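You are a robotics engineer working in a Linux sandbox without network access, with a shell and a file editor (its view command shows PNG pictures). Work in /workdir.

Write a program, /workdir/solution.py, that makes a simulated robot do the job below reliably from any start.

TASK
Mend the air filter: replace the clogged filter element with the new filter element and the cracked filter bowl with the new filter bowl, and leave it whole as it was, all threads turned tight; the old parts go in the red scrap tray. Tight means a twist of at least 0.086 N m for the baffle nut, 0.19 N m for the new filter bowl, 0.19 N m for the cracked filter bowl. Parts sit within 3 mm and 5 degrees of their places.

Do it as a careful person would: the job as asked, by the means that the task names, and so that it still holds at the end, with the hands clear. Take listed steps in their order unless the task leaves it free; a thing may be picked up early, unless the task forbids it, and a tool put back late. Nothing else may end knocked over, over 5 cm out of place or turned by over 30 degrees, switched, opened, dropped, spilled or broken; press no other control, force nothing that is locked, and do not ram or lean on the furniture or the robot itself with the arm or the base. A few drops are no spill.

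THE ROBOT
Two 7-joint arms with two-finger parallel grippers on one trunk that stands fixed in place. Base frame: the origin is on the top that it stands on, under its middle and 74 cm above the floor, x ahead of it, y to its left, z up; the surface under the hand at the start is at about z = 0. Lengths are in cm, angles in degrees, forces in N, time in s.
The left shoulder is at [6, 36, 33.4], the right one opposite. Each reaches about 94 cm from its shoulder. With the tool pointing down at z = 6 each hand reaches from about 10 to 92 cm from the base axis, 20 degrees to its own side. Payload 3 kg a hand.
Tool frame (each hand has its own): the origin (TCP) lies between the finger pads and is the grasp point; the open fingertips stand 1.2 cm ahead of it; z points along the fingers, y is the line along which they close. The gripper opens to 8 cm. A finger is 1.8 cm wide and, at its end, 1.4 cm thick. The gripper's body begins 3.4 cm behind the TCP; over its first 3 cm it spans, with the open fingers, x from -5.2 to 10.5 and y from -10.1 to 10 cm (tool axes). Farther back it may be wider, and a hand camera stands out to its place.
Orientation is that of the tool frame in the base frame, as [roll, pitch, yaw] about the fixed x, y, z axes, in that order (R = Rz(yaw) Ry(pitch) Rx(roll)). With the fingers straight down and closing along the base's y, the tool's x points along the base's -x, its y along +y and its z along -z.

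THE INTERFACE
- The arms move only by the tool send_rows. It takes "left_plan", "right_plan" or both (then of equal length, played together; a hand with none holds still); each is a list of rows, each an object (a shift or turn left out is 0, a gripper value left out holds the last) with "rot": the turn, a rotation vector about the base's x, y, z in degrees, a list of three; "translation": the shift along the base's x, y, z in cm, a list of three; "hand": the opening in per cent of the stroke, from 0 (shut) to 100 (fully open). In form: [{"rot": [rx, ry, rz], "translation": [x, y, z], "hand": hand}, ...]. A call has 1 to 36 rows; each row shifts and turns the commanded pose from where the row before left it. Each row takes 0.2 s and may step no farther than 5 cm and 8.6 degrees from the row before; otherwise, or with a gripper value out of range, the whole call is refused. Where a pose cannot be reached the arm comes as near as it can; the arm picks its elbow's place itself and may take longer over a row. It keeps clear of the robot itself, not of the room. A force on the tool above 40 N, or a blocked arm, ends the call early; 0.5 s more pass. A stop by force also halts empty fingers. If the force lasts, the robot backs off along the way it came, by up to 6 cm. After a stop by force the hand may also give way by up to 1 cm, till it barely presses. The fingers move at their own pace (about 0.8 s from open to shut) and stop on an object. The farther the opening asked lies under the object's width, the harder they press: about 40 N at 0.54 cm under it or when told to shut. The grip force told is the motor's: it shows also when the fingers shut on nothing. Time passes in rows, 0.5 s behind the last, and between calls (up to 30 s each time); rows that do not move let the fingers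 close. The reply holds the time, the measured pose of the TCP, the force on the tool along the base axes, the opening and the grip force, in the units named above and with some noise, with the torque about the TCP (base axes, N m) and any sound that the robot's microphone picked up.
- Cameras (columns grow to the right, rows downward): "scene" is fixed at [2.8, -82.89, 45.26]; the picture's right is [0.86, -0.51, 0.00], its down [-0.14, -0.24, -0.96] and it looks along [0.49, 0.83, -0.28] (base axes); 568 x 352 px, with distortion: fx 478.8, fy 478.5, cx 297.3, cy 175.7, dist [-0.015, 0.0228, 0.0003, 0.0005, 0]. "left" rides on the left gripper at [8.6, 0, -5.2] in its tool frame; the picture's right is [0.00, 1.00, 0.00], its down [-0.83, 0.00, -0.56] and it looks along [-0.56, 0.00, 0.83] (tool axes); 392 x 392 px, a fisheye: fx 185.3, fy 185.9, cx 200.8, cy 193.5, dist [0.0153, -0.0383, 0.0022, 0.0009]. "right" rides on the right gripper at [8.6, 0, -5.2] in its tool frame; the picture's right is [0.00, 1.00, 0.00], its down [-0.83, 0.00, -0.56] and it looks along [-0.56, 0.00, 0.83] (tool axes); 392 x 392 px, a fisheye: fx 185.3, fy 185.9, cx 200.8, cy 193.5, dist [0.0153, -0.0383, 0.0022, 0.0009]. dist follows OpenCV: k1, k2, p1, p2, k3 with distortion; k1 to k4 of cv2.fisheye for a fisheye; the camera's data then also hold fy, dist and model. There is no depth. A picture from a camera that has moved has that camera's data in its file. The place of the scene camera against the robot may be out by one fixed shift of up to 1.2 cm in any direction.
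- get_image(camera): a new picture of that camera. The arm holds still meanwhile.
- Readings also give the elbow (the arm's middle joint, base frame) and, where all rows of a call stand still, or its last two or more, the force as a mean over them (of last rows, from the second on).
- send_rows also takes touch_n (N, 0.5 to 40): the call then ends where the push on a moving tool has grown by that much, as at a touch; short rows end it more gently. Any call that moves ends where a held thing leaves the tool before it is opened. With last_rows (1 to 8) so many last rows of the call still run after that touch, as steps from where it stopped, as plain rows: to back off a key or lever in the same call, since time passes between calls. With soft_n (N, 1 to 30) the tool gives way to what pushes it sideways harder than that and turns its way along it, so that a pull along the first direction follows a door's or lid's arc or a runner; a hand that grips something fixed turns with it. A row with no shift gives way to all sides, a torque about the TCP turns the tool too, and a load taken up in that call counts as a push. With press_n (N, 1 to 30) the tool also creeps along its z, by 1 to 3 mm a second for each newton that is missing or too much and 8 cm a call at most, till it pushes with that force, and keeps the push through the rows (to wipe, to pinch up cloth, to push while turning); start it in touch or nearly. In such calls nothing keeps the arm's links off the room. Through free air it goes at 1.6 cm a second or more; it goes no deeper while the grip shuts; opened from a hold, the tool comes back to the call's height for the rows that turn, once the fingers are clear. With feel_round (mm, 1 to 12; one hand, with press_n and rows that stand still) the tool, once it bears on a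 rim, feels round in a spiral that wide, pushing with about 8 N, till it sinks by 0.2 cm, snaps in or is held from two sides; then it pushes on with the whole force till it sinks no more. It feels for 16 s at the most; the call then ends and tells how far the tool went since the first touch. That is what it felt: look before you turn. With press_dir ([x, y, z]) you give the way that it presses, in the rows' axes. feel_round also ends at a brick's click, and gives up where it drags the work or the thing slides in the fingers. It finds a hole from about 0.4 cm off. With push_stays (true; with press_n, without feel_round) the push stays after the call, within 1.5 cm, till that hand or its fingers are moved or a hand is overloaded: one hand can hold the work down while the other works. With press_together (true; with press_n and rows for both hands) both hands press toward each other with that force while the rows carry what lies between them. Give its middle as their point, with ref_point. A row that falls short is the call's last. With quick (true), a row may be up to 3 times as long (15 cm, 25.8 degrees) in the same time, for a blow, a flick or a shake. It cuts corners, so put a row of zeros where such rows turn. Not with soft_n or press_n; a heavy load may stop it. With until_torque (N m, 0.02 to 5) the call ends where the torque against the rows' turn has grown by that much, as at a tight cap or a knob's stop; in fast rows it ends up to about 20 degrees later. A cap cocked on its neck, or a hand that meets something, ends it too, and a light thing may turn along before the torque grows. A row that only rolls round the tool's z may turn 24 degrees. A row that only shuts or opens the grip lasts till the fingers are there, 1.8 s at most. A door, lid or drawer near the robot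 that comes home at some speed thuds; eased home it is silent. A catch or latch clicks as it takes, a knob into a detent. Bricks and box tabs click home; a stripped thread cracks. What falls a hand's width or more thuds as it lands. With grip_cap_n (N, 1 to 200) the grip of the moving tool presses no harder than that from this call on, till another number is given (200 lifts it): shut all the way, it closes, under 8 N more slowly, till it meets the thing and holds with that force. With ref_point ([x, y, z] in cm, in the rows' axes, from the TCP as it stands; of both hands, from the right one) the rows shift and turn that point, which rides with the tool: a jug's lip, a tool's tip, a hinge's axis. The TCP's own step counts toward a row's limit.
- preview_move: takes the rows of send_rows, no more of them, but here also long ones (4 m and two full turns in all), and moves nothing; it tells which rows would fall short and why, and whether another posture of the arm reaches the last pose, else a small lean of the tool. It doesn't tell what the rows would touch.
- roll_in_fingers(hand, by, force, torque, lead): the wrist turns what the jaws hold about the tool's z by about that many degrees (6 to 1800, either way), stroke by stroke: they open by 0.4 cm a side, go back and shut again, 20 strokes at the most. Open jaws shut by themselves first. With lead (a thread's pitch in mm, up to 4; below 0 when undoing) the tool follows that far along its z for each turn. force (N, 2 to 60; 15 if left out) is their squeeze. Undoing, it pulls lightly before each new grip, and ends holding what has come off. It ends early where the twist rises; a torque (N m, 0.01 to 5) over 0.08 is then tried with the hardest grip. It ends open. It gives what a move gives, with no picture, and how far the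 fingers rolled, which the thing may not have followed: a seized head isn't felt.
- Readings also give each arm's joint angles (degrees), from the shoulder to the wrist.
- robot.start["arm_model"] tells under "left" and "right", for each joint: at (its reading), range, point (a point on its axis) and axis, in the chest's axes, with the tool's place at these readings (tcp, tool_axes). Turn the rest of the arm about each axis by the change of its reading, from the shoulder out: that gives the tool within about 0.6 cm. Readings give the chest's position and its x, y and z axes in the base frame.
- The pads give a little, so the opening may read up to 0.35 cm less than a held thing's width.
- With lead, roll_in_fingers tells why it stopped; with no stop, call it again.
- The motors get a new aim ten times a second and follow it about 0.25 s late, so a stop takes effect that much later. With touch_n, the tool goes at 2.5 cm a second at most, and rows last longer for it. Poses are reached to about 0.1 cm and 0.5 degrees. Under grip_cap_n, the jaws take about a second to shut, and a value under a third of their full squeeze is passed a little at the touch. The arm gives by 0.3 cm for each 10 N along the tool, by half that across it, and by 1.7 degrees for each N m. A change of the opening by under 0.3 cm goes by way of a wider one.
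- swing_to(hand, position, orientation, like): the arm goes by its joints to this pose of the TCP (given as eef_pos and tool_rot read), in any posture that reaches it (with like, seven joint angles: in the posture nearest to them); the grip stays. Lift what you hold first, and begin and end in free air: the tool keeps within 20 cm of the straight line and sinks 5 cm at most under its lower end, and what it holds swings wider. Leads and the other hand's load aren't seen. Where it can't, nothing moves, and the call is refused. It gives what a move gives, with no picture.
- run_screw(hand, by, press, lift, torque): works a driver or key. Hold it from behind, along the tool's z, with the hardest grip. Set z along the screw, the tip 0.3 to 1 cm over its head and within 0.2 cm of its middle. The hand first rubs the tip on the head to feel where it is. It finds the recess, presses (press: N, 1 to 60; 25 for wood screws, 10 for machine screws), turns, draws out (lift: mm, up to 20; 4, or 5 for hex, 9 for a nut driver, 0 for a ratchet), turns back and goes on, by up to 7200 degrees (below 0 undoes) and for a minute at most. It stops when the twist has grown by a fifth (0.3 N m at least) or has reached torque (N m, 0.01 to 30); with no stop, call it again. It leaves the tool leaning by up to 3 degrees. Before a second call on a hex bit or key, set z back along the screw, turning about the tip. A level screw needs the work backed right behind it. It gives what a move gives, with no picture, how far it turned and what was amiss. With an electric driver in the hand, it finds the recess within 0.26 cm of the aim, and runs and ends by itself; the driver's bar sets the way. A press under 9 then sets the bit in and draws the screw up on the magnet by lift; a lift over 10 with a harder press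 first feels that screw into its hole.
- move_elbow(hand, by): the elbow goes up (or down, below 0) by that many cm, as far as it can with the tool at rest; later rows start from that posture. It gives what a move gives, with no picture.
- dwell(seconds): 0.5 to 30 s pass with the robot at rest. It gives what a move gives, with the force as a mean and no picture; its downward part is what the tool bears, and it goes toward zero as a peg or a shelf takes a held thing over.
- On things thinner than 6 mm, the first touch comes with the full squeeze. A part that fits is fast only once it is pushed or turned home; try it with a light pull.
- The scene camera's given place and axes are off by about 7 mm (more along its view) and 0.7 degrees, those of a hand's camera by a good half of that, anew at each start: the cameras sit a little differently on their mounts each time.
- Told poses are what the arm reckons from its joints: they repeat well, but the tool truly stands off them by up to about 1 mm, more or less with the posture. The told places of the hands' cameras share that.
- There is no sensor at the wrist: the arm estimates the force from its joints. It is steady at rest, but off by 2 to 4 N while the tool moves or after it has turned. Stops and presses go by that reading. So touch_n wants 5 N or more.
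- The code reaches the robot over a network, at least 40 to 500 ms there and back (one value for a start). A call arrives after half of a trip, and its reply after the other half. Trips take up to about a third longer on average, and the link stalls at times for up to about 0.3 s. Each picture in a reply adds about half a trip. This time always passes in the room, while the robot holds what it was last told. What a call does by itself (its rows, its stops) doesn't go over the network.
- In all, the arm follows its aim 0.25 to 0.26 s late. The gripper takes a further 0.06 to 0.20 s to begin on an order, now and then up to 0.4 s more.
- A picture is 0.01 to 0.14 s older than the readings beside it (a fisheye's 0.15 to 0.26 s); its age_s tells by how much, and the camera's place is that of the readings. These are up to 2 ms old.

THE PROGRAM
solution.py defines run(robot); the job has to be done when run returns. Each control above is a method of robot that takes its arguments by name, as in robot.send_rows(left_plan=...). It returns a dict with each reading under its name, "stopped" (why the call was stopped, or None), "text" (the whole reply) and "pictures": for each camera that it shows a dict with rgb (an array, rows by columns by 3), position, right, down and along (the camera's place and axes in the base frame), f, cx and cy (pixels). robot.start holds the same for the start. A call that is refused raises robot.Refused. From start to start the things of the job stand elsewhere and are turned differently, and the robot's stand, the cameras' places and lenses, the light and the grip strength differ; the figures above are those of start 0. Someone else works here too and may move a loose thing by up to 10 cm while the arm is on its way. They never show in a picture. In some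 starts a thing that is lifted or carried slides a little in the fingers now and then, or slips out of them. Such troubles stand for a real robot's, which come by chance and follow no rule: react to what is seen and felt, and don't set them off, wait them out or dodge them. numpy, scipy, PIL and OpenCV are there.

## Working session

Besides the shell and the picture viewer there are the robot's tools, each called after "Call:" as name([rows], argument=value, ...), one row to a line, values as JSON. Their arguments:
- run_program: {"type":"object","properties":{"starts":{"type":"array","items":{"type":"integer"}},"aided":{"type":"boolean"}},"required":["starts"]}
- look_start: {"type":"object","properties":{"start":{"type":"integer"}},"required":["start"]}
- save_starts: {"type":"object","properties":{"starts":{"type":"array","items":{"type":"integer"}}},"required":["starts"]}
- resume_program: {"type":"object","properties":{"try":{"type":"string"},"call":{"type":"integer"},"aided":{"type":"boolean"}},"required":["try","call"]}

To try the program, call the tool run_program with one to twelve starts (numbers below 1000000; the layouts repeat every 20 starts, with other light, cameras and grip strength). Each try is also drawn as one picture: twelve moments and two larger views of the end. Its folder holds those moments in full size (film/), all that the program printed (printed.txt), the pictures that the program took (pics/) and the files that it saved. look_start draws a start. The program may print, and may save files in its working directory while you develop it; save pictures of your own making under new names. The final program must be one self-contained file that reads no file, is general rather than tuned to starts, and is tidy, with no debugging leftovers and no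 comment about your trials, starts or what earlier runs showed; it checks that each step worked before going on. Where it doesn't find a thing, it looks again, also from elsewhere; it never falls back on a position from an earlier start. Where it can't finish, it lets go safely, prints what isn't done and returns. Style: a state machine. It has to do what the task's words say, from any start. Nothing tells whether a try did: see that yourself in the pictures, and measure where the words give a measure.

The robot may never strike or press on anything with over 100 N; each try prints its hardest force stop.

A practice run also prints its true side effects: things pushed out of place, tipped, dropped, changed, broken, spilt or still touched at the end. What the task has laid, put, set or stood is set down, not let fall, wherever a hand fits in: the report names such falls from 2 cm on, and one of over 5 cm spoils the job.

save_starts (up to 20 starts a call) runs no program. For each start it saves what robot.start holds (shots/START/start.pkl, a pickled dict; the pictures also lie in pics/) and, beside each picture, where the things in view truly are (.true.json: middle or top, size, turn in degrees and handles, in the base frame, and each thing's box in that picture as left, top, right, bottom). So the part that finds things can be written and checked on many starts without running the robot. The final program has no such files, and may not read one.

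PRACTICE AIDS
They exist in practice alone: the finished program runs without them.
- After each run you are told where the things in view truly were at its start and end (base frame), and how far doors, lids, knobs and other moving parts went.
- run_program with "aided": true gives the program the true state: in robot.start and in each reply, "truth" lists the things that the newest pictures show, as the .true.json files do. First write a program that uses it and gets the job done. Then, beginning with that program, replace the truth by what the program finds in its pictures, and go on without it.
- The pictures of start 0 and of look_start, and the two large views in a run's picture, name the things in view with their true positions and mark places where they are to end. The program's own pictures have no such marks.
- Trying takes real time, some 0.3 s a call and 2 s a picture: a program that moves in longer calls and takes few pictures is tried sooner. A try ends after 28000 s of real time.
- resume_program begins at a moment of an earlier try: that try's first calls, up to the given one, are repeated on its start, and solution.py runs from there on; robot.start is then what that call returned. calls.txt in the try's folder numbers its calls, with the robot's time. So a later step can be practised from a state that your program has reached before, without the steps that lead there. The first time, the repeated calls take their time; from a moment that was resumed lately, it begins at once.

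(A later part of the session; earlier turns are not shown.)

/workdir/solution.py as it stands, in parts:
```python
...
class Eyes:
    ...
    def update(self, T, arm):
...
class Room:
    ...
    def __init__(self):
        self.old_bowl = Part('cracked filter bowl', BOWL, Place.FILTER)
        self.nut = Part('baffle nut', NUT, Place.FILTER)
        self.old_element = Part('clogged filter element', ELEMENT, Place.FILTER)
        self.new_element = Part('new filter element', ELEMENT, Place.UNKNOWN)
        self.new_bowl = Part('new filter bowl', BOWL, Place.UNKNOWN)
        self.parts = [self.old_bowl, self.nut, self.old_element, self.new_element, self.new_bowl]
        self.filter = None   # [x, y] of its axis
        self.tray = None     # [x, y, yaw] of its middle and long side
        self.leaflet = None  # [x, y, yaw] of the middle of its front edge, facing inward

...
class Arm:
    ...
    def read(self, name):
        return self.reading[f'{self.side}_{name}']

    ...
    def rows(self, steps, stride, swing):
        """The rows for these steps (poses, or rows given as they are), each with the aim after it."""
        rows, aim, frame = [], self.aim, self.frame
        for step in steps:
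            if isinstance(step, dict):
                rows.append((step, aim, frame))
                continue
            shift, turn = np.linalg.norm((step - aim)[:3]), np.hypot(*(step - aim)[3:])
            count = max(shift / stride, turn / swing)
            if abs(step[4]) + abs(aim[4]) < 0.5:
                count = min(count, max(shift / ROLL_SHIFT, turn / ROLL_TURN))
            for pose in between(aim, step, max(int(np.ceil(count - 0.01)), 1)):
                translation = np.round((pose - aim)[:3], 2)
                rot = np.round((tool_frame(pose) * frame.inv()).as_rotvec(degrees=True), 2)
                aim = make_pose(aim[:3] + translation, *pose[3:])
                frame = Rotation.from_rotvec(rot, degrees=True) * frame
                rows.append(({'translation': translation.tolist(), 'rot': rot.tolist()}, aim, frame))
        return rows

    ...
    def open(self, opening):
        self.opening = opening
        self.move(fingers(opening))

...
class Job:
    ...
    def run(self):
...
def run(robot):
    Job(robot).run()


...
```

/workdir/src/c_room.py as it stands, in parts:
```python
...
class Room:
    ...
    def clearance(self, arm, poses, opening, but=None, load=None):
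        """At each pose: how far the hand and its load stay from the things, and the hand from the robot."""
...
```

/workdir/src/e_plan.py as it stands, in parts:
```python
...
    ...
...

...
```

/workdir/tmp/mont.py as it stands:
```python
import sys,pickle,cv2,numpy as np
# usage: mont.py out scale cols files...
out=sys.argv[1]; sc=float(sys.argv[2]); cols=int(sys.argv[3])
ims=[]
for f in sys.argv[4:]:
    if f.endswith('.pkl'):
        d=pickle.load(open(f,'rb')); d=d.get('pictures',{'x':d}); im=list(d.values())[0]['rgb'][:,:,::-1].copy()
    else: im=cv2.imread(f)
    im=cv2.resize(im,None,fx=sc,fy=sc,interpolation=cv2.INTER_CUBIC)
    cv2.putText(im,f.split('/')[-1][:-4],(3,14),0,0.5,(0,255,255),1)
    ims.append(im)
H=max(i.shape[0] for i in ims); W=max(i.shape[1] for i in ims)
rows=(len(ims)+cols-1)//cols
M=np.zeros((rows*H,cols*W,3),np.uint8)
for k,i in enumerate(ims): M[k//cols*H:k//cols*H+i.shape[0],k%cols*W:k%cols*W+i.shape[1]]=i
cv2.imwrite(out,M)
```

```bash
        axes = self.frame.as_matrix()
        yaw = np.degrees(np.arctan2(-axes[0, 1], axes[1, 1]))
        yaw = self.aim[3] + (yaw - self.aim[3] + 180) % 360 - 180
        self.aim = make_pose(self.position, yaw, np.degrees(np.arctan2(-axes[2, 0], -axes[2, 2])))
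""","""    @property
    def orientation(self):
        return Rotation.from_euler('xyz', self.read('tool_rot'), degrees=True)

    @property
    def pose(self):
        \"\"\"The measured pose.\"\"\"
        axes = self.orientation.as_matrix()
        yaw = np.degrees(np.arctan2(-axes[0, 1], axes[1, 1]))
        yaw = self.easy_yaw + (yaw - self.easy_yaw + 180) % 360 - 180
        return make_pose(self.position, yaw, np.degrees(np.arctan2(-axes[2, 0], -axes[2, 2])))

    def adopt_reading(self):
        \"\"\"Takes the measured pose as the one aimed at, as the robot does after a stop.\"\"\"
        self.aim, self.frame = self.pose, self.orientation
""")
s=s.replace("""        self.aim = np.zeros(5)
        self.adopt_reading()
""","""        self.aim, self.frame = self.pose, self.orientation
""")
s+='''
    def follows_pull(self):
        """Pulls lightly at what the fingers hold; a part on its thread stays where it is."""
        height, force = self.position[2], self.read('force')[2]
        self.move(at_height(self.aim, height + 0.38), STILL)
        return self.position[2] - height > 0.2 and force - self.read('force')[2] < 4.0

    def turn_home(self, shape):
        """Turns the part between the fingers until the twist rises. Tells whether it was tight already."""
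        self.reading = self.robot.roll_in_fingers(hand=self.side, by=400, force=shape.squeeze,
                                                  torque=shape.twist, lead=10 * shape.pitch)
        self.adopt_reading()
        return 'twist' in str(self.reading['stopped']) and abs(self.reading.get('fingers rolled', 0)) < 15
'''
open('/workdir/src/d_arm.py','w').write(s)
E
cat > src/e_plan.py <<'E'


# ---------------------------------------------------------------------------- planning

HUB = np.array([30.0, 0.0])
TILTS = (0, -15, 15, -30, 30, -45, -60)
NEAREST_WRIST, FARTHEST_WRIST = 30.5, 80.0   # level distance from the shoulder
ABOVE_LOOSE_PARTS = 11.5                     # height of the tool at which the fingers pass over them


def hover_over(pose, part):
    """The pose from which the hand comes down on the part, and to which it lifts it."""
    if part.place == Place.FILTER:
        return at_height(pose, part.shape.clear + part.shape.grip)
    return at_height(pose, max(pose[2] + 7.0, ABOVE_LOOSE_PARTS))


def unlike(ranked):
    """Leaves out the poses that are close to a better one."""
    kept = []
    for cost, pose in ranked:
        if all(np.abs((pose - other) / [2.5, 2.5, 2.5, 20, 10]).max() > 1 for other in kept):
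            kept.append(pose)
            yield cost, pose


class Planner:
    """Finds the poses at which a hand fits in, and the ways between them."""

    def __init__(self, room, worker):
        self.room, self.worker = room, worker

    def ways(self, arm, start, goal, opening, load):
        """Ways up, across and down that keep clear of things: the straight one, then one by the hub."""
        for by_hub in (False, True):
            for z in np.arange(max(start[2], goal[2]), 60.0, 2.0):
                across = [at_height(start, z), at_height(goal, z)]
                if by_hub:
                    across[1:1] = [make_pose([*HUB, z], *pose[3:]) for pose in (start, goal)]
                poses = np.vstack([between(a, b, int(np.abs((b - a) / [2, 2, 2, 10, 10]).max()) + 1)
                                   for a, b in zip(across, across[1:])])
                gaps, _ = self.room.clearance(arm, np.vstack([across[0], poses, goal]), opening, load=load)
                if gaps[:-1].min() > np.clip(min(gaps[0], gaps[-1]) - 0.1, 1.0, 2.0):
                    yield [pose for pose, last in zip(across + [goal], [start] + across)
                           if np.abs(pose - last).max() > 0.01]
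                    break

    def way_to(self, arm, goal, onward=(), opening=None):
        """A way to the goal that the arm can go, and go on from through the onward poses."""
        for way in self.ways(arm, arm.aim, goal, opening or arm.opening, arm.load):
            if not way + list(onward) or arm.reaches(way + list(onward)):
                return way
        return None

    def ranked(self, arm, poses, opening, but=None, load=None, extra=0.0):
        """Those of the poses at which the hand fits in, with their costs, the most comfortable first."""
        poses = np.array(poses)
        gaps, off_robot = self.room.clearance(arm, poses, opening, but, load)
        wrists = poses[:, :3] - WRIST_BEHIND * tool_frame(poses).as_matrix()[:, :, 2]
        reach = np.linalg.norm((wrists - arm.shoulder)[:, :2], axis=1)
        cost = (np.abs(poses[:, 4]) / 8 + np.abs(poses[:, 3] - arm.easy_yaw) / 90 + extra
                + 2 * np.maximum(2.5 - gaps, 0) + np.maximum(4 - off_robot, 0)
                + np.maximum(NEAREST_WRIST + 2.5 - reach, 0))
        fits = (gaps > 0.5) & (off_robot > -1.5) & (reach > NEAREST_WRIST) & (reach < FARTHEST_WRIST)
        return [(cost[k], poses[k]) for k in np.argsort(cost) if fits[k]]

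    def grasps(self, arm, part, tilt):
        poses = [make_pose(part.foot + UP * part.shape.grip, yaw, tilt) for yaw in arm.yaws]
        return self.ranked(arm, poses, part.shape.opening, but=part)

    def poses_over(self, arm, load, spots, costs, tilt, opening):
        """Ranked poses that set the load down on one of the spots."""
        offsets = np.array([load.pose_over(np.zeros(3), yaw, tilt) for yaw in arm.yaws])
        poses = (np.pad(spots, ((0, 0), (0, 2)))[:, None] + offsets).reshape(-1, 5)
        ranked = self.ranked(arm, poses, opening, load.part, load, np.repeat(costs, len(offsets)))
        return list(islice(unlike(ranked), 12))

    def in_tray(self, arm, load, tilt):
        """The tall bowl goes into a corner, which leaves the hand room to bring the element."""
        shape = load.part.shape
        shares = np.array(list(product(np.linspace(-1, 1, 5), repeat=2)))
        spots = np.column_stack([shares * (TRAY_INSIDE - shape.radius - 1.3), np.full(len(shares), TRAY_FLOOR)])
        costs = (2 - np.abs(shares).sum(1)) * (2.0 if shape is BOWL else 0.0)
        return self.poses_over(arm, load, from_local(spots, self.room.tray), costs, tilt, shape.width + 1.2)

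    def on_table(self, arm, load, tilt):
        """Spots on open table, best where both arms get at the part and the worker can turn about it."""
        room, part = self.room, load.part
        spots = np.array(list(product(np.arange(18.0, 53, 2), np.arange(-24.0, 31, 2), [0.0])))
        free = np.minimum(room.gaps(spots, part), room.outside_tray(spots))
        usable = (free > 4.5) & (np.linalg.norm((spots - self.worker.shoulder)[:, :2], axis=1) > 33)
        spots, free = spots[usable], free[usable]
        turns = self.worker.easy_yaw + np.arange(-90, 91, 30)
        poses = np.array([make_pose(spot + UP * part.shape.grip, yaw) for spot in spots for yaw in turns])
        gaps, _ = room.clearance(self.worker, poses, part.shape.opening, but=part)
        gaps = np.minimum(gaps, 3).reshape(len(spots), -1)
        quarter = np.max([gaps[:, k:k + 4].min(1) for k in range(4)], 0)
        off_helper = np.linalg.norm((spots - self.worker.shoulder * [1, -1, 1])[:, :2], axis=1)
        costs = (2 * (3 - quarter) + 0.3 * (3 - np.maximum(gaps.min(1), 0)) + 0.2 * np.maximum(9 - free, 0)
                 + 0.3 * np.maximum(33 - off_helper, 0) + np.linalg.norm(spots[:, :2] - room.filter, axis=1) / 30)
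        best = np.argsort(costs)[:20]
        return self.poses_over(arm, load, spots[best], costs[best], tilt, part.shape.opening)

    def carries(self, arm, part, goals):
        """Grasps of the part, each with the poses that goals() gives to set it down at; the best first."""
        found = []
        for tilt in TILTS:
            grasps = self.grasps(arm, part, tilt)
            ends = grasps and goals(arm, Load.gripped(part, grasps[0][1]), tilt)
            if ends:
                found += [(cost + ends[0][0], grasp, [end for _, end in ends]) for cost, grasp in grasps]
        return sorted(found, key=lambda carry: carry[0])

    def first_carry(self, arm, part, carries):
        """The first grasp that the arm reaches and can go on from to one of its ends, and the way there."""
        hopeless = set()
        for _, grasp, ends in carries[:60]:
            hover = hover_over(grasp, part)
            way = grasp[4] not in hopeless and self.way_to(arm, hover, [grasp, hover], part.shape.opening)
            if way or way == []:
                load = Load.gripped(part, grasp)
                if not ends or any(arm.reaches(way + [grasp, hover] + rest + [end]) for end in ends
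                                   for rest in self.ways(arm, hover, raised(end, 4.0), part.shape.width, load)):
                    return grasp, way
                hopeless.add(grasp[4])
        return None
E
cat > src/f_job.py <<'E'


# ---------------------------------------------------------------------------- the job

LOOKOUTS = ([27, 0, 36], [32, 18, 34], [36, -14, 34])


class State(Enum):
    SURVEY = auto()
    FEEL_AXIS = auto()
    NEXT_STEP = auto()
    UNSCREW = auto()
    SCRAP = auto()
    SET_ASIDE = auto()
    FETCH = auto()
    SEAT = auto()
    START_THREAD = auto()
    TIGHTEN = auto()
    SEARCH = auto()
    RECOVER = auto()
    INSPECT = auto()
    GIVE_UP = auto()
    DONE = auto()


class Job:
    def __init__(self, robot):
        self.room = room = Room()
        self.worker, self.helper = Arm(robot, 'right'), Arm(robot, 'left')
        self.arm = self.worker
        self.eyes = Eyes(robot, room)
        self.planner = Planner(room, self.worker)
        self.stroke = None
        self.troubles = 0
        self.agenda = [(State.UNSCREW, room.old_bowl), (State.SCRAP, room.old_bowl),
                       (State.UNSCREW, room.nut), (State.SET_ASIDE, room.nut),
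                       (State.SCRAP, room.old_element), (State.SEAT, room.new_element),
                       (State.START_THREAD, room.nut), (State.TIGHTEN, room.nut),
                       (State.START_THREAD, room.new_bowl), (State.TIGHTEN, room.new_bowl)]

    @property
    def part(self):
        """The part that the present step is about."""
        return self.agenda[0][1]

    # ------------------------------------------------------------------------ going about

    def go(self, way):
        arrived = self.arm.move(*way)
        self.check_held()
        if not arrived:
            raise Trouble('the arm was stopped on its way')
        self.arm.trim()

    def travel(self, goal):
        way = self.planner.way_to(self.arm, goal)
        if way is None:
            raise Trouble('there is no way for the arm')
        self.go(way)

    def park(self, arm):
        """Lifts the hand up and out to its own side."""
        arm.move(at_height(arm.aim, max(arm.aim[2], 45)), make_pose([38, 40 * arm.sign, 55], 0),
                 make_pose([30, 42 * arm.sign, 75], 0))

    def use(self, arm):
        """Makes this the arm at work; the other one keeps out of its way."""
        if arm is not self.arm:
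            self.travel(make_pose([*HUB, 40], 0))
            self.park(self.arm)
            self.arm = arm
            self.go([make_pose([38, 40 * arm.sign, 55], 0), make_pose([*HUB, 40], 0)])

    def over_filter(self, shape, foot, yaw):
        """The pose at which the hand holds a part on the filter's axis, its foot at that height."""
        return make_pose(self.room.on_axis(foot + shape.grip), yaw)

    # ------------------------------------------------------------------------ handling

    def check_held(self):
        load = self.arm.load
        if load and abs(self.arm.read('width') - load.part.shape.width) > 0.45:
            raise Dropped(f'the {load.part.name} has left the fingers')

    def close_on(self, part):
        if abs(self.arm.shut(part.shape.squeeze) - part.shape.width) > 0.3:
            raise Trouble(f'the fingers missed the {part.name}')

    def approach(self, part, choose):
        """Brings the open fingers round the part, at the grasp that choose() gives with its way."""
        arm = self.arm
        for _ in range(6):
            choice = choose()
            if choice is None:
                return False
            grasp, way = choice
            arm.opening = part.shape.opening
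            self.go([fingers(arm.opening)] + way)
            if part.place != Place.FILTER:
                before = part.foot
                if self.eyes.look(arm, part):
                    continue
                grasp = grasp + [*(part.foot - before), 0, 0]
                self.go([at_height(grasp, arm.aim[2])])
            if not arm.lower(grasp[2], gently_from=0.0):
                raise Trouble(f'the fingers do not get round the {part.name}')
            return True
        raise Trouble(f'the {part.name} does not stay where it is')

    def lift(self, part):
        """Lifts the part that the fingers are shut on."""
        arm = self.arm
        hover = hover_over(arm.aim, part)
        arm.load, arm.opening = Load.gripped(part, arm.pose), part.shape.width
        part.place = Place.HAND
        self.eyes.note_hold(arm)
        arm.move(raised(arm.aim, 1.0), stride=0.4)
        self.check_held()
        self.go([hover])

    def pick_for(self, part, goals):
        """Picks the part up, with either arm, in such a way that it can be brought to one of the goals."""
        def cost(arm):
            carries = self.planner.carries(arm, part, goals)
            return carries[0][0] + (0 if arm is self.worker else 2.0) if carries else np.inf

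        costs = {arm: cost(arm) for arm in (self.worker, self.helper)}
        for arm in sorted(costs, key=costs.get):
            if np.isfinite(costs[arm]):
                self.use(arm)
                if self.approach(part, lambda: self.planner.first_carry(
                        arm, part, self.planner.carries(arm, part, goals))):
                    self.close_on(part)
                    self.lift(part)
                    return True
        return False

    def let_go(self, place, opening):
        arm, part = self.arm, self.arm.load.part
        part.foot, part.axis = arm.load.placed(arm.pose)
        part.place, arm.load = place, None
        arm.open(opening)
        self.go([hover_over(arm.aim, part)])

    def put(self, goals, place):
        """Sets the held part down at the best of the goals that the arm reaches."""
        arm, part = self.arm, self.arm.load.part
        for _ in range(5):
            ends = [end for _, end in goals(arm, arm.load, round(arm.aim[4]))]
            choices = ((end, self.planner.way_to(arm, raised(end, 4.0), [end, raised(end, 9.0)])) for end in ends)
            end, way = next((choice for choice in choices if choice[1] is not None), (None, None))
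            if end is None:
                return False
            self.go(way)
            if self.eyes.look(arm):
                continue
            arm.lower(end[2] - 0.05)
            self.check_held()
            if arm.aim[2] > end[2] + 1.8:
                raise Trouble(f'something is in the way of the {part.name}')
            self.let_go(place, part.shape.width + 1.2 if place == Place.TRAY else part.shape.opening)
            self.eyes.look(arm, part)
            return True
        raise Trouble(f'the {part.name} cannot be set down')

    def move_to_open_table(self, part):
        if not self.arm.load and not self.pick_for(part, self.planner.on_table):
            raise Trouble(f'the {part.name} is out of reach')
        if not self.put(self.planner.on_table, Place.TABLE):
            raise Trouble(f'there is no room for the {part.name}')

    def bring_over_filter(self, part, yaw):
        """Brings the held part over the filter's axis."""
        arm = self.arm
        self.travel(arm.load.pose_over(self.room.on_axis(part.shape.clear), yaw))
        self.eyes.note_hold(arm)

    # ------------------------------------------------------------------------ states

    def survey(self):
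        self.park(self.helper)
        self.go([at_height(self.arm.aim, 38)])
        for point in LOOKOUTS:
            self.go([make_pose(point, 0)])
            self.eyes.survey(self.arm)
        return State.FEEL_AXIS

    def feel_axis(self):
        """Chooses the stroke of the wrist, and finds the axis by gripping the old bowl from two sides."""
        arm, room, bowl = self.arm, self.room, self.room.old_bowl
        for span, shift in product((180, 135, 90), (0, 45, -45, 75, -75)):
            low, high = arm.easy_yaw + shift - span / 2, arm.easy_yaw + shift + span / 2
            sweep = [self.over_filter(BOWL, BOWL.seat - 0.3, yaw) for yaw in np.linspace(low, high, 13)]
            if room.clearance(arm, sweep, BOWL.opening, but=bowl)[0].min() > 1.0:
                way = self.planner.way_to(arm, self.over_filter(BOWL, BOWL.clear, high), [sweep[-1], sweep[0]])
                if way is not None:
                    break
        else:
            raise Trouble('the hand cannot turn about the filter')
        self.stroke = low, high
        self.go(way)
        for yaw in (high, low + 90):
            self.go([self.over_filter(BOWL, BOWL.clear, yaw)])
            self.eyes.look(arm, bowl)
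        if not arm.lower(BOWL.seat + BOWL.grip, gently_from=0.0):
            raise Trouble('the fingers do not get round the old bowl')
        for yaw in (low + 90, low, low + 90, low):
            arm.move(fingers(6.0), self.over_filter(BOWL, BOWL.seat, arm.aim[3]),
                     self.over_filter(BOWL, BOWL.seat, yaw))
            self.close_on(bowl)
            closing = heading(yaw + 90)[:2]
            room.set_filter(room.filter + closing * (closing @ (arm.position[:2] - room.filter)))
        arm.open(6.0)
        self.eyes.calibrate(arm, bowl)
        self.go([self.over_filter(BOWL, BOWL.clear, low)])
        self.eyes.calibrate(arm, bowl)
        return State.NEXT_STEP

    def next_step(self):
        if not self.agenda:
            return State.INSPECT
        if self.part.place == Place.UNKNOWN:
            return State.SEARCH
        return self.agenda[0][0]

    def step_done(self):
        self.agenda.pop(0)
        self.troubles = 0
        return State.NEXT_STEP

    def surround(self, part, yaw):
        """Brings the worker's open fingers round a part that is on the filter."""
        self.use(self.worker)
        pose = self.over_filter(part.shape, part.shape.seat, yaw)
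        self.arm.open(part.shape.width + 1.2)
        if np.abs(self.arm.aim - pose)[:3].max() > 1.0:
            self.travel(hover_over(pose, part))
            self.eyes.look(self.arm, part)
            if not self.arm.lower(pose[2]):
                raise Trouble(f'the fingers do not get round the {part.name}')

    def unscrew(self):
        """Turns the part by strokes of the wrist until it follows a light pull. The fingers stay shut."""
        arm, part, shape = self.worker, self.part, self.part.shape
        low, high = self.stroke
        lead = shape.pitch * (high - low) / 360
        self.surround(part, low)
        self.eyes.calibrate(arm, part)
        for count in range(int(1.6 * shape.thread / lead) + 1):
            foot = shape.seat + min(count * lead, shape.thread)
            back = [self.over_filter(shape, foot, arm.aim[3]), fingers(shape.width + 1.2)] if count else []
            arm.move(*back, self.over_filter(shape, foot, low), fingers(0),
                     self.over_filter(shape, foot + lead, high), grip_cap_n=30 if count else 36)
            if abs(arm.read('width') - shape.width) > 0.3:
                raise Trouble(f'the fingers missed the {part.name}')
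            if (count + 1) * lead > 0.65 * shape.thread and arm.follows_pull():
                part.foot = self.room.on_axis(arm.position[2] - shape.grip)
                if part is self.room.nut or self.can_scrap_as_gripped(part):
                    self.lift(part)
                else:
                    arm.move(self.over_filter(shape, shape.seat + shape.thread, high))
                    part.foot = self.room.on_axis(shape.seat + shape.thread)
                    arm.open(shape.opening)
                    self.go([hover_over(arm.aim, part)])
                return self.step_done()
        raise Trouble(f'the {part.name} does not come off')

    def can_scrap_as_gripped(self, part):
        arm = self.arm
        ends = self.planner.in_tray(arm, Load.gripped(part, arm.pose), 0)
        hover = hover_over(arm.aim, part)
        return any(cost < 4.5 and arm.reaches([hover, at_height(end, hover[2]), end]) for cost, end in ends)

    def scrap(self):
        part = self.part
        if part.place == Place.TRAY:
            return self.step_done()
        if not ((self.arm.load or self.pick_for(part, self.planner.in_tray))
                and self.put(self.planner.in_tray, Place.TRAY)):
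            self.count_trouble()
            self.move_to_open_table(part)
        return State.NEXT_STEP

    def set_aside(self):
        if self.part.place in (Place.HAND, Place.FILTER):
            self.move_to_open_table(self.part)
        return self.step_done()

    def fetch(self):
        """Takes the part from straight above, after squeezing it from a second side if there is room."""
        arm, part, shape = self.worker, self.part, self.part.shape
        grasps = lambda: [(cost, grasp, None) for cost, grasp in self.planner.grasps(arm, part, 0)]
        if grasps():
            self.use(arm)
        if not grasps() or not self.approach(part, lambda: self.planner.first_carry(arm, part, grasps())):
            self.count_trouble()
            self.move_to_open_table(part)
            return State.NEXT_STEP
        self.close_on(part)
        yaws = [grasp[3] for _, grasp, _ in grasps()]
        for turn in sorted((90, -90), key=lambda turn: abs(arm.aim[3] + turn - arm.easy_yaw)):
            second = arm.aim + [0, 0, 0, turn, 0]
            if (all(np.isclose(yaws, arm.aim[3] + turn * k / 6, atol=2).any() for k in range(7))
                    and arm.reaches([second, hover_over(second, part)])):
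                arm.move(fingers(shape.opening), second)
                self.close_on(part)
                part.foot = np.array([*arm.position[:2], part.foot[2]])
                break
        self.lift(part)
        return State.NEXT_STEP

    def seat(self):
        arm, part, shape = self.arm, self.part, self.part.shape
        if not arm.load:
            return State.FETCH
        self.bring_over_filter(part, np.clip(arm.aim[3], *self.stroke))
        home = arm.load.pose_over(self.room.on_axis(shape.seat), arm.aim[3])
        arm.lower(home[2] - 0.05, gently_from=1.2)
        self.check_held()
        self.eyes.note_hold(arm)
        self.let_go(Place.FILTER, shape.opening)
        self.eyes.look(arm, part)
        return self.step_done()

    def start_thread(self):
        """Sets the part on its thread and screws it most of the way down."""
        arm, part, shape = self.arm, self.part, self.part.shape
        if not arm.load:
            return State.FETCH
        low, high = self.stroke
        lead, entry = shape.pitch * (high - low) / 360, shape.seat + shape.thread
        self.bring_over_filter(part, high)
        arm.lower(arm.load.pose_over(self.room.on_axis(entry - 0.15), high)[2], gently_from=1.0)
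        self.check_held()
        self.eyes.note_hold(arm)
        turn = [arm.load.pose_over(self.room.on_axis(entry - 0.12 - lead * share), high + (low - high) * share)
                for share in np.linspace(0, 1, round((high - low) / 22.5) + 1)]
        arm.move(*turn)
        self.check_held()
        if arm.follows_pull():
            raise Trouble(f'the {part.name} has not taken its thread')
        arm.move(raised(turn[-1], 0.12))
        arm.load, part.place, part.foot = None, Place.FILTER, self.room.on_axis(shape.seat)
        self.step_done()
        for count in range(1, int((shape.thread / shape.pitch - 0.4) * 360 / (high - low))):
            foot = entry - count * lead
            arm.move(fingers(shape.width + 1.2), self.over_filter(shape, foot, arm.aim[3]),
                     self.over_filter(shape, foot, high), fingers(0),
                     self.over_filter(shape, foot - lead, low), grip_cap_n=shape.squeeze)
            if abs(arm.read('width') - shape.width) > 0.3:
                raise Trouble(f'the fingers missed the {part.name}')
        return State.NEXT_STEP

    def tighten(self):
        arm, part, shape = self.worker, self.part, self.part.shape
        yaw = sum(self.stroke) / 2
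        self.surround(part, yaw)
        for _ in range(9):
            arm.move(self.over_filter(shape, shape.seat + 0.04, yaw))
            if arm.turn_home(shape):
                break
        else:
            raise Trouble(f'the {part.name} does not get tight')
        arm.open(shape.opening)
        self.eyes.calibrate(arm, part)
        self.go([hover_over(self.over_filter(shape, shape.seat, arm.aim[3]), part)])
        self.eyes.look(arm, part)
        return self.step_done()

    def count_trouble(self):
        self.troubles += 1

    def search(self):
        for point in LOOKOUTS:
            self.travel(make_pose(point, 0))
            self.eyes.survey(self.arm)
        return State.GIVE_UP

    def recover(self):
        arm = self.arm
        if arm.load and abs(arm.read('width') - arm.load.part.shape.width) > 0.45:
            arm.load.part.place, arm.load = Place.UNKNOWN, None
            self.eyes.survey(arm)
            arm.open(6)
            arm.move(raised(arm.aim, 4))
            self.eyes.survey(arm)
            return State.SEARCH
        return State.GIVE_UP

    def inspect(self):
        self.travel(make_pose(LOOKOUTS[0], 0))
        self.eyes.survey(self.arm)
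        return State.DONE

    def give_up(self):
        print('Not done:', [(s.name, p.name) for s, p in self.agenda])
        return State.DONE

    def run(self):
        state = State.SURVEY
        while state != State.DONE:
            try:
                state = getattr(self, state.name.lower())()
                if self.troubles > 5 and state != State.DONE:
                    state = State.GIVE_UP
            except Trouble as trouble:
                print('Trouble:', trouble)
                self.count_trouble()
                state = State.RECOVER


def run(robot):
    Job(robot).run()
E
rm src/e_job.py
cat > src/b_truth.py <<'E'


class Eyes:
    """stand-in: uses the truth"""
    def __init__(self, robot, room):
        self.robot, self.room = robot, room
    def snap(self, arm, tag, part=None):
        self.robot.tag = tag + (' ' + part.name if part else '')
        r = self.robot.get_image(camera=arm.side)
        return {t['name']: t for t in r['truth']}
    def update(self, T, arm):
        room, moved = self.room, False
        for p in room.parts:
            t = T.get(p.name)
            if t and p.place in (Place.TABLE, Place.TRAY, Place.UNKNOWN) and t['tilt'] < 5:
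                foot = np.array([*t['centre'][:2], t['foot_top_z'][0]])
                if p.foot is not None and np.linalg.norm(foot - p.foot) > 0.5:
                    print('### MOVED', p.name, p.foot, foot); moved = True
                p.foot, p.axis = foot, UP
                if p.place == Place.UNKNOWN: p.place = Place.TABLE
        if room.filter is None and room.old_bowl.name in T:
            room.set_filter(np.array(T[room.old_bowl.name]['centre'][:2]) + [0.1, -0.1])
        t = T.get('red scrap tray')
        if t:
            tray = np.array([*t.get('top', t.get('centre'))[:2], t['yaw']])
            if room.tray is not None and np.abs(tray - room.tray).max() > 0.8:
                print('### MOVED tray', room.tray, tray); moved = True
            room.tray = tray
        t = T.get('leaflet')
        if t:
            yaw = t['yaw'] + 90
            room.leaflet = np.array([*(np.array(t['centre']) - heading(yaw) * 9.65)[:2], yaw])
        return moved
    def survey(self, arm): self.update(self.snap(arm, 'survey'), arm)
    def look(self, arm, part=None):
        if arm.load: return self.update(self.snap(arm, 'put', arm.load.part), arm)
        return self.update(self.snap(arm, 'look', part), arm)
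    def note_hold(self, arm): self.snap(arm, 'held', arm.load.part)
    def calibrate(self, arm, part): self.snap(arm, 'calib', part)
E
cat > src/z_dev.py <<'E'


# ---- development wrapper
import pickle as _pickle, time as _time, builtins as _b
_LOG = open('log.txt', 'w')
def log(*a):
    _b.print(*a, file=_LOG, flush=True)
def print(*a):
    _b.print(*a); log(*a)
class _Log:
    def __init__(s, robot):
        s.r = robot; s.start = robot.start; s.Refused = robot.Refused; s.n = 0; s.k = 0; s.tag = ''; s.last = robot.start; s.prev = 0; s.fail = 0; s.side = 'right'; s.job = None; s.ref = None
    def __getattr__(s, name):
        def f(**k):
            r = getattr(s.r, name)(**k); s.n += 1
            if name == 'preview_move':
                s.prev += 1
                if 'every row is in reach' not in r:
                    s.fail += 1; s.why = r['text'][-170:].replace('\n', ' ')
                return r
            if s.prev:
                if s.fail: log(f'      previews {s.prev} failed {s.fail}: {s.why}')
                s.prev = s.fail = 0
            if name == 'get_image':
                h = k['camera']; s.k += 1
                room = s.job.room; ld = s.job.arm.load
                state = dict(filter=room.filter, tray=room.tray, leaflet=room.leaflet, parts={p.name: (p.place.name, p.foot, p.axis) for p in room.parts}, load=ld and (ld.part.name, ld.foot, ld.axis), side=s.job.arm.side, opening=s.job.arm.opening)
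                _pickle.dump(dict(pictures=r['pictures'], truth=r.get('truth'), tag=s.tag, state=state, reading={a: b for a, b in s.last.items() if a not in ('pictures', 'text', 'arm_model')}), open(f'p{s.k:03d}.pkl', 'wb'))
                log(f'{s.n:4d} PIC p{s.k:03d} {s.tag}', s.truth(r, ld))
                return r
            s.last = r
            h = k.get('hand') or ('left' if 'left_plan' in k else 'right' if 'right_plan' in k else s.side); s.side = h
            plan = k.get(h + '_plan', [])
            opts = {a: b for a, b in k.items() if 'plan' not in a}
            extra = {a: b for a, b in r.items() if not a.startswith(('left_', 'right_', 'chest', 'pic', 'text', 'truth', 'time', 'stopped', 'left j', 'right j', 'stops so', 'head'))}
            e = r[h + '_tool_rot']
            line = [f"{s.n:4d} {r['time']:6.1f} {h[0]} n{len(plan)}", r[h + '_eef_pos'], 'yaw %.0f tilt %.0f' % ((e[2] % 360) - 180, e[1]), 'F', r[h + '_force'], 'Tz', r[h + '_wrist_torque'][2], 'w', r[h + '_width'], r[h + '_finger_force'], opts or '', ('STOP ' + r['stopped']) if r['stopped'] else '', extra or '']
            odd = (r['stopped'] and 'changed by' not in r['stopped'] and 'twist' not in r['stopped']) or any(a not in ('fingers rolled', 'strokes') for a in extra)
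            (print if odd else log)(*line)
            return r
        return f
    def truth(s, r, ld):
        out = ''
        for t in r.get('truth') or []:
            if t['name'] in s.tag:
                out += f" {t['centre']} yaw {t['yaw']} tilt {t['tilt']} z {t['foot_top_z']}"
                if ld:
                    arm = s.job.arm
                    off = arm.orientation.inv().apply(np.array(t['centre']) - arm.position) - (ld.foot + ld.axis * ld.part.shape.height / 2)
                    out += ' INHAND %s' % np.round(off, 2)
                    if np.abs(off).max() > 0.17 or t['tilt'] > 1: print(f'### SLID p{s.k:03d}', s.tag, out)
        return out
def _trace(name):
    f = getattr(Job, name)
    def g(self, *a, **k):
        log('==', name, self.part.name if self.agenda else '', 'cpu %.0f' % _time.process_time())
        _b.print(name[:5] + '.' + self.arm.side[0], end=' ')
        return f(self, *a, **k)
    setattr(Job, name, g)
for _s in State:
    if _s not in (State.DONE, State.NEXT_STEP): _trace(_s.name.lower())
def run(robot):
    np.set_printoptions(precision=2, suppress=True)
    r = _Log(robot); r.job = Job(r); r.job.run()
E
echo 'cd /workdir; cat src/a_head.py src/b_truth.py src/c_room.py src/d_arm.py src/e_plan.py src/f_job.py src/z_dev.py > solution.py' > build_aided.sh
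sed -i 's/printed.txt/log.txt/' tmp/show.sh
sh build_aided.sh && python3 -m pyflakes solution.py 2>/dev/null | head; python3 -c "import ast;ast.parse(open('solution.py').read())"
```

```text
(no output)
```

```bash
cd /workdir && cat > tmp/mock.py <<'E'
import sys, pickle, json, glob, os, time, numpy as np
from scipy.spatial.transform import Rotation as R
os.makedirs('/tmp/mock', exist_ok=True); os.chdir('/tmp/mock')
src = open('/workdir/solution.py').read()
G = {}; exec(compile(src, 'solution.py', 'exec'), G)
G['_pickle'] = type('P', (), dict(dump=staticmethod(lambda *a: None)))
class Mock:
    class Refused(Exception): pass
    def __init__(s, n):
        s.start = pickle.load(open(f'/workdir/shots/{n}/start.pkl', 'rb'))
        s.things = {}
        for f in glob.glob(f'/workdir/shots/{n}/pics/*.true.json'):
            for t in json.load(open(f))['things']: s.things[t['name']] = t
        L = LAY[n]
        def part(name, xy, z, h): s.things[name] = dict(name=name, centre=[*xy, z + h / 2], foot_top_z=[z, z + h], tilt=0, yaw=0, h=h)
        part('cracked filter bowl', L[0], 9, 8.6); part('baffle nut', L[0], 13.6, 1.6); part('clogged filter element', L[0], 10.4, 3.2)
        part('new filter element', L[1], 0, 3.2); part('new filter bowl', L[2], 0, 8.6)
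        s.things.setdefault('red scrap tray', dict(name='red scrap tray', top=[*L[3], .4], yaw=-90))
        s.p = {h: np.array(s.start[h + '_eef_pos'], float) for h in ('left', 'right')}
        s.r = {h: R.from_euler('xyz', s.start[h + '_tool_rot'], degrees=True) for h in ('left', 'right')}
        s.w = dict(left=8, right=8); s.held = None; s.t = 0; s.turn = {}
    def reply(s):
        d = dict(stopped=None, text='', time=s.t, truth=list(s.things.values()), pictures={})
        for h in s.p:
            d.update({h + '_eef_pos': list(np.round(s.p[h], 2)), h + '_tool_rot': list(s.r[h].as_euler('xyz', degrees=True)), h + '_force': [0, 0, s.fz], h + '_wrist_torque': [0, 0, 0], h + '_width': s.w[h], h + '_finger_force': 0})
        return d
    fz = 0
    def get_image(s, camera): return s.reply()
    def preview_move(s, **k):
        (h, plan), = k.items(); h = h[:-5]; p, r = s.p[h].copy(), s.r[h]
        sh = np.array([6, 36 if h == 'left' else -36, 33.4])
        for row in plan:
            for _ in range(10):
                p = p + np.array(row.get('translation', [0, 0, 0])) / 10; r = R.from_rotvec(np.array(row.get('rot', [0, 0, 0])) / 10, degrees=True) * r
                w = p - 20.7 * r.as_matrix()[:, 2]
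                if np.linalg.norm(w - sh) < 30.1 or np.hypot(*w[:2]) < 8: return dict(text='no')
        return {'every row is in reach': True}
    def roll_in_fingers(s, **k):
        d = s.reply(); d['stopped'] = 'twist'; d['fingers rolled'] = 2; return d
    def send_rows(s, **k):
        h = 'left' if 'left_plan' in k else 'right'
        for row in k[h + '_plan']:
            t = np.array(row.get('translation', [0, 0, 0.])); s.p[h] = s.p[h] + t; s.t += .2
            s.r[h] = R.from_rotvec(row.get('rot', [0, 0, 0]), degrees=True) * s.r[h]
            if s.held:
                T = s.things[s.held]; T['centre'] = list(np.array(T['centre']) + t); T['foot_top_z'] = [z + t[2] for z in T['foot_top_z']]
            if 'hand' in row:
                s.w[h] = row['hand'] * .08; s.held = None
                if row['hand'] == 0:
                    s.held = job.job.part.name; s.w[h] = job.job.part.shape.width
        s.fz = -10 if len(k[h + '_plan']) == 2 and k[h + '_plan'][1] == {} and 'translation' in k[h + '_plan'][0] and job.job.agenda[0][0].name == 'START_THREAD' else 0
        return s.reply()
LAY = [eval('[' + l.replace(';', ',') + ']') for l in '''(32,16);(50.5,12.1);(23.9,-2.9);(32,-15)|(27,21);(27.2,5);(36.5,12.4);(27,-10)|(32,11);(26.3,.2);(17.1,-.6);(32,-20)|(27,11);(11.5,2.6);(37.6,7.8);(38.6,-12.3)|(17,21);(29.9,24);(21.4,9.2);(19.3,-3.4)|(32,6);(47.5,-17.5);(9.8,-2.9);(32,-25)|(32,16);(27.7,1.2);(40.8,.5);(32,-15)|(32,16);(23.9,24.4);(30.6,3.4);(32,-15)|(17,16);(9.3,1.1);(32.4,-.2);(17,-15)|(22,16);(11.6,11.7);(34.8,8.8);(30.3,-9.7)|(32,6);(29.4,17.2);(50.8,-11.1);(27.6,-17.8)|(22,6);(31.5,7.6);(12.5,10);(22,-25)|(32,21);(22.4,19.5);(33.9,33.2);(32,-10)|(27,21);(16.7,13.6);(36.2,16.8);(27,-10)|(17,11);(1.5,10.1);(18.1,-2);(17,-20)|(27,6);(37,2.8);(37.7,-4.5);(32.2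,-19.7)|(12,6);(15.9,-3.4);(24.1,4.2);(7.7,-17.3)|(27,11);(34.1,18.9);(28,-6.7);(27,-20)|(22,11);(26.4,-4.1);(9,4.6);(22,-20)|(22,16);(8.7,20.1);(34.1,1.2);(16.8,-1.8)'''.split('|')]
if __name__ == '__main__':
  np.set_printoptions(precision=1, suppress=True)
  Job = G['Job']; _l = Job.lift; _g = Job.let_go
  def lift(self, part): print('[^', self.arm.side[0], self.arm.aim[3:].round(), end='] '); _l(self, part)
  def let_go(self, place, o): print('[v', self.arm.aim.round()[[0, 1, 3]], end='] '); _g(self, place, o)
  if '-v' in sys.argv: Job.lift = lift; Job.let_go = let_go
  for n in [int(a) for a in sys.argv[1:] if a != '-v'] or range(20):
    t = time.time(); print(n, end=': ')
    job = G['_Log'](Mock(n)); job.job = G['Job'](job); job.job.run()
    print('%.0fs' % (time.time() - t))
E
python3 tmp/mock.py 2>&1 | sed 's/surve.r feel_.r unscr.r//' | cut -c1-250
```

```text
0:  scrap.r scrap.r unscr.r set_a.r scrap.r scrap.l seat.l fetch.l seat.r start.r fetch.r start.r tight.r start.r fetch.r start.r tight.r inspe.r 2s
1:  scrap.r scrap.r unscr.r set_a.r scrap.r scrap.r seat.r fetch.r seat.r start.r fetch.r start.r tight.r start.r fetch.r start.r tight.r inspe.r 1s
2:  scrap.r scrap.r unscr.r set_a.r scrap.r scrap.l seat.l fetch.l seat.r start.r fetch.r start.r tight.r start.r fetch.r start.r tight.r inspe.r 1s
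3:  scrap.r scrap.r unscr.r set_a.r scrap.r scrap.r seat.r fetch.r seat.r start.r fetch.r start.r tight.r start.r fetch.r start.r tight.r inspe.r 1s
4:  scrap.r scrap.r unscr.r set_a.r scrap.r scrap.r seat.r fetch.r seat.r start.r fetch.r start.r tight.r start.r fetch.r start.r tight.r inspe.r 1s
5:  scrap.r scrap.r unscr.r set_a.r scrap.r scrap.l seat.l fetch.l seat.r start.r fetch.r start.r tight.r start.r fetch.r start.r tight.r inspe.r 2s
6:  scrap.r scrap.r unscr.r set_a.r scrap.r scrap.r seat.r fetch.r seat.r start.r fetch.r start.r tight.r start.r fetch.r start.r tight.r inspe.r 2s
7:  scrap.r scrap.r unscr.r set_a.r scrap.r scrap.r seat.r fetch.r seat.r start.r fetch.r start.r tight.r start.r fetch.r start.r tight.r inspe.r 1s
8:  scrap.r scrap.r unscr.r set_a.r scrap.r scrap.l seat.l fetch.l seat.r start.r fetch.r start.r tight.r start.r fetch.r start.r tight.r inspe.r 2s
9:  scrap.r scrap.r unscr.r set_a.r scrap.r scrap.r seat.r fetch.r seat.r start.r fetch.r start.r tight.r start.r fetch.r start.r tight.r inspe.r 1s
10:  scrap.r scrap.r unscr.r set_a.r scrap.r scrap.l seat.l fetch.l seat.r fetch.r seat.r start.r fetch.r start.r tight.r start.r fetch.r start.r tight.r inspe.r 3s
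11:  scrap.r scrap.l unscr.l set_a.r scrap.r scrap.l seat.l fetch.l Trouble: the new filter element is out of reach
recov.l give_.l Not done: [('SEAT', 'new filter element'), ('START_THREAD', 'baffle nut'), ('TIGHTEN', 'baffle nut'), ('START_THREAD', 'new filter bowl'), ('TIGHTEN', 'new filter bowl')]
3s
12:  scrap.r scrap.r unscr.r set_a.r scrap.r scrap.r seat.r fetch.r seat.r fetch.r seat.r start.r fetch.r start.r tight.r start.r fetch.r start.r tight.r inspe.r 2s
13:  scrap.r scrap.r unscr.r set_a.r scrap.r scrap.r seat.r fetch.r seat.r start.r fetch.r start.r tight.r start.r fetch.r start.r fetch.r start.r tight.r inspe.r 2s
14:  scrap.r scrap.l unscr.l set_a.r scrap.r scrap.l seat.l fetch.l seat.r fetch.r seat.r start.r fetch.r start.r tight.r start.r fetch.r start.r tight.r inspe.r 4s
15:  scrap.r scrap.r unscr.r set_a.r scrap.r scrap.r seat.r fetch.r seat.r fetch.r seat.r start.r fetch.r start.r tight.r start.r fetch.r start.r tight.r inspe.r 2s
16:  scrap.r scrap.l unscr.l set_a.r scrap.r Trouble: there is no room for the clogged filter element
recov.l give_.l Not done: [('SCRAP', 'clogged filter element'), ('SEAT', 'new filter element'), ('START_THREAD', 'baffle nut'), ('TIGHTEN', 'baffle nut'), ('START_THREAD', 'new filter bowl'), ('TIGHTEN', 'new filter bowl')]
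3s
17:  scrap.r scrap.l unscr.l set_a.r scrap.r scrap.r seat.r fetch.r Trouble: the new filter element is out of reach
recov.r give_.r Not done: [('SEAT', 'new filter element'), ('START_THREAD', 'baffle nut'), ('TIGHTEN', 'baffle nut'), ('START_THREAD', 'new filter bowl'), ('TIGHTEN', 'new filter bowl')]
3s
18:  scrap.r scrap.r unscr.r set_a.r scrap.r scrap.l seat.l fetch.l seat.r start.r fetch.r start.r tight.r start.r fetch.r start.r tight.r inspe.r 3s
19:  scrap.r scrap.r unscr.r set_a.r scrap.r scrap.r seat.r fetch.r seat.r start.r fetch.r start.r tight.r start.r fetch.r start.r tight.r inspe.r 1s
```

```bash
cd /workdir && cat > tmp/dbg.py <<'E'
import sys; sys.path.insert(0,'/workdir/tmp')
import mock, numpy as np
from mock import G
np.set_printoptions(precision=1, suppress=True, linewidth=200)
for n in map(int, sys.argv[1:]):
    job = mock.job = G['_Log'](mock.Mock(n)); job.job = J = G['Job'](job); J.run()
    print(n, 'leaflet', J.room.leaflet, [(p.name[:9], p.place.name, p.foot) for p in J.room.parts])
    part = J.part
    if part.place.name == 'HAND':
        print(J.arm.side, J.arm.aim, J.planner.on_table(J.arm, J.arm.load, J.arm.aim[4]), J.planner.in_tray(J.arm, J.arm.load, J.arm.aim[4])); continue
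    for arm in (J.worker,):
        for tilt in (0, 15, 30, -15, -30):
            poses = [G['make_pose'](part.foot + G['UP'] * part.shape.grip, y, tilt) for y in range(0, 360, 15)]
            print(tilt, J.room.clearance(arm, poses, part.shape.opening, but=part)[0])
E
python3 tmp/dbg.py 11 16 17 2>&1 | cut -c1-900; python3 tmp/mont.py tmp/a.png 1.3 3 runs/019_start16/p00[1-3].pkl shots/11/pics/*right.png shots/11/pics/*left.png shots/17/pics/*left.png
```

```text
surve.r feel_.r unscr.r scrap.r scrap.l unscr.l set_a.r scrap.r scrap.l seat.l fetch.l Trouble: the new filter element is out of reach
recov.l give_.l Not done: [('SEAT', 'new filter element'), ('START_THREAD', 'baffle nut'), ('TIGHTEN', 'baffle nut'), ('START_THREAD', 'new filter bowl'), ('TIGHTEN', 'new filter bowl')]
11 leaflet [40.1 -1.8 -7. ] [('cracked f', 'TRAY', array([ 23.2, -23.1,   0.3])), ('baffle nu', 'TABLE', array([35.9, 30.1, -0.1])), ('clogged f', 'TRAY', array([ 21.9, -29.4,   0.4])), ('new filte', 'TABLE', array([31.5,  7.6,  0. ])), ('new filte', 'TABLE', array([12.5, 10. ,  0. ]))]
0 [-3.8 -3.8 -3.8 -1.7 -1.9 -3.8 -3.8 -3.8 -3.8 -3.8 -2.4 -1.2 -0.4 -0.3 -0.8 -2.  -3.6 -3.8 -3.7 -3.8 -3.8 -2.5 -0.9 -2.9]
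15 [-3.7 -3.7 -3.7 -1.8 -2.7 -4.4 -3.9 -3.6 -2.9 -2.6 -1.4 -0.3 -0.3 -0.2  0.3 -0.9 -2.5 -2.9 -3.3 -3.7 -4.  -3.2 -1.8 -3. ]
30 [-5.3 -5.6 -4.4 -3.  -3.3 -4.  -3.7 -3.1 -2.4 -1.7 -1.4 -1.7 -1.7 -1.4 -0.6 -0.2 -1.2 -2.1 -3.  -3.8 -4.1 -3.6 -3.1 -3.8]
-15 [-1.8 -1.7 -1.9 -1.5 -0.9 -3.  -3.4 -3.8 -4.1 -3.8 -3.  -2.3 -2.1 -2.2 -2.2 -2.7 -4.2 -4.2 -3.9 -3.4 -3.  -1.6 -0.9 -1.9]
-30 [-0.3 -0.2 -0.7 -0.6 -0.6 -1.9 -2.8 -3.9 -4.  -3.7 -3.4 -3.8 -5.3 -5.6 -4.4 -4.2 -4.3 -4.2 -3.7 -3.2 -2.5 -0.4 -0.3 -0.3]
surve.r feel_.r unscr.r scrap.r scrap.l unscr.l set_a.r scrap.r Trouble: there is no room for the clogged filter element
recov.l give_.l Not done: [('SCRAP', 'clogged filter element'), ('SEAT', 'new filter element'), ('START_THREAD', 'baffle nut'), ('TIGHTEN', 'baffle nut'), ('START_THREAD', 'new filter bowl'), ('TIGHTEN', 'new filter bowl')]
16 leaflet [31.2  6.4  6. ] [('cracked f', 'TRAY', array([  8.9, -19. ,   0.3])), ('baffle nu', 'TABLE', array([17.9, 24.1, -0.1])), ('clogged f', 'HAND', array([12.1,  5.9, 10.4])), ('new filte', 'TABLE', array([15.9, -3.4,  0. ])), ('new filte', 'TABLE', array([24.1,  4.2,  0. ]))]
left [  12.1    5.9   18.1 -180.    30. ] [] []
surve.r feel_.r unscr.r scrap.r scrap.l unscr.l set_a.r scrap.r scrap.r seat.r fetch.r Trouble: the new filter element is out of reach
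recov.r give_.r Not done: [('SEAT', 'new filter element'), ('START_THREAD', 'baffle nut'), ('TIGHTEN', 'baffle nut'), ('START_THREAD', 'new filter bowl'), ('TIGHTEN', 'new filter bowl')]
17 leaflet [41.2 19.  -2. ] [('cracked f', 'TRAY', array([ 25.6, -21.7,   0.3])), ('baffle nu', 'TABLE', array([ 47.9, -17.9,  -0.1])), ('clogged f', 'TRAY', array([ 30.4, -19.9,   0.4])), ('new filte', 'TABLE', array([34.1, 18.9,  0. ])), ('new filte', 'TABLE', array([28. , -6.7,  0. ]))]
0 [-1.1 -1.1 -3.4 -3.8 -3.8 -2.4 -0.2 -2.2 -3.8 -3.8 -3.8 -3.8 -2.7 -1.  -0.4  0.2 -0.5 -0.6 -1.8 -3.8 -3.8 -3.8 -3.8 -3.3]
15 [-1.8 -1.2 -3.7 -3.6 -3.9 -2.4 -1.6 -2.9 -4.  -3.7 -3.3 -2.7 -2.6 -2.7 -2.2 -0.9 -1.3 -1.2 -0.7 -2.6 -2.9 -3.7 -3.9 -3.9]
30 [-3.3 -2.  -3.6 -4.5 -4.2 -2.9 -2.8 -3.4 -4.5 -3.8 -3.5 -4.1 -3.9 -4.  -3.3 -2.1 -2.  -1.8 -0.9 -1.5 -2.4 -3.1 -4.2 -4. ]
-15 [-0.1 -1.1 -1.5 -1.9 -2.2 -1.7 -0.6 -1.2 -3.  -3.5 -4.1 -4.  -3.4 -2.3 -1.1 -1.1 -1.  -1.7 -2.5 -4.3 -4.3 -3.8 -3.4 -2.3]
-30 [ 0.2 -0.6 -1.9 -2.8 -3.  -2.5 -1.3 -0.  -2.5 -3.2 -4.1 -4.  -3.7 -3.2 -3.6 -4.5 -4.2 -2.9 -4.  -4.2 -4.3 -3.9 -2.6 -1.2]
```

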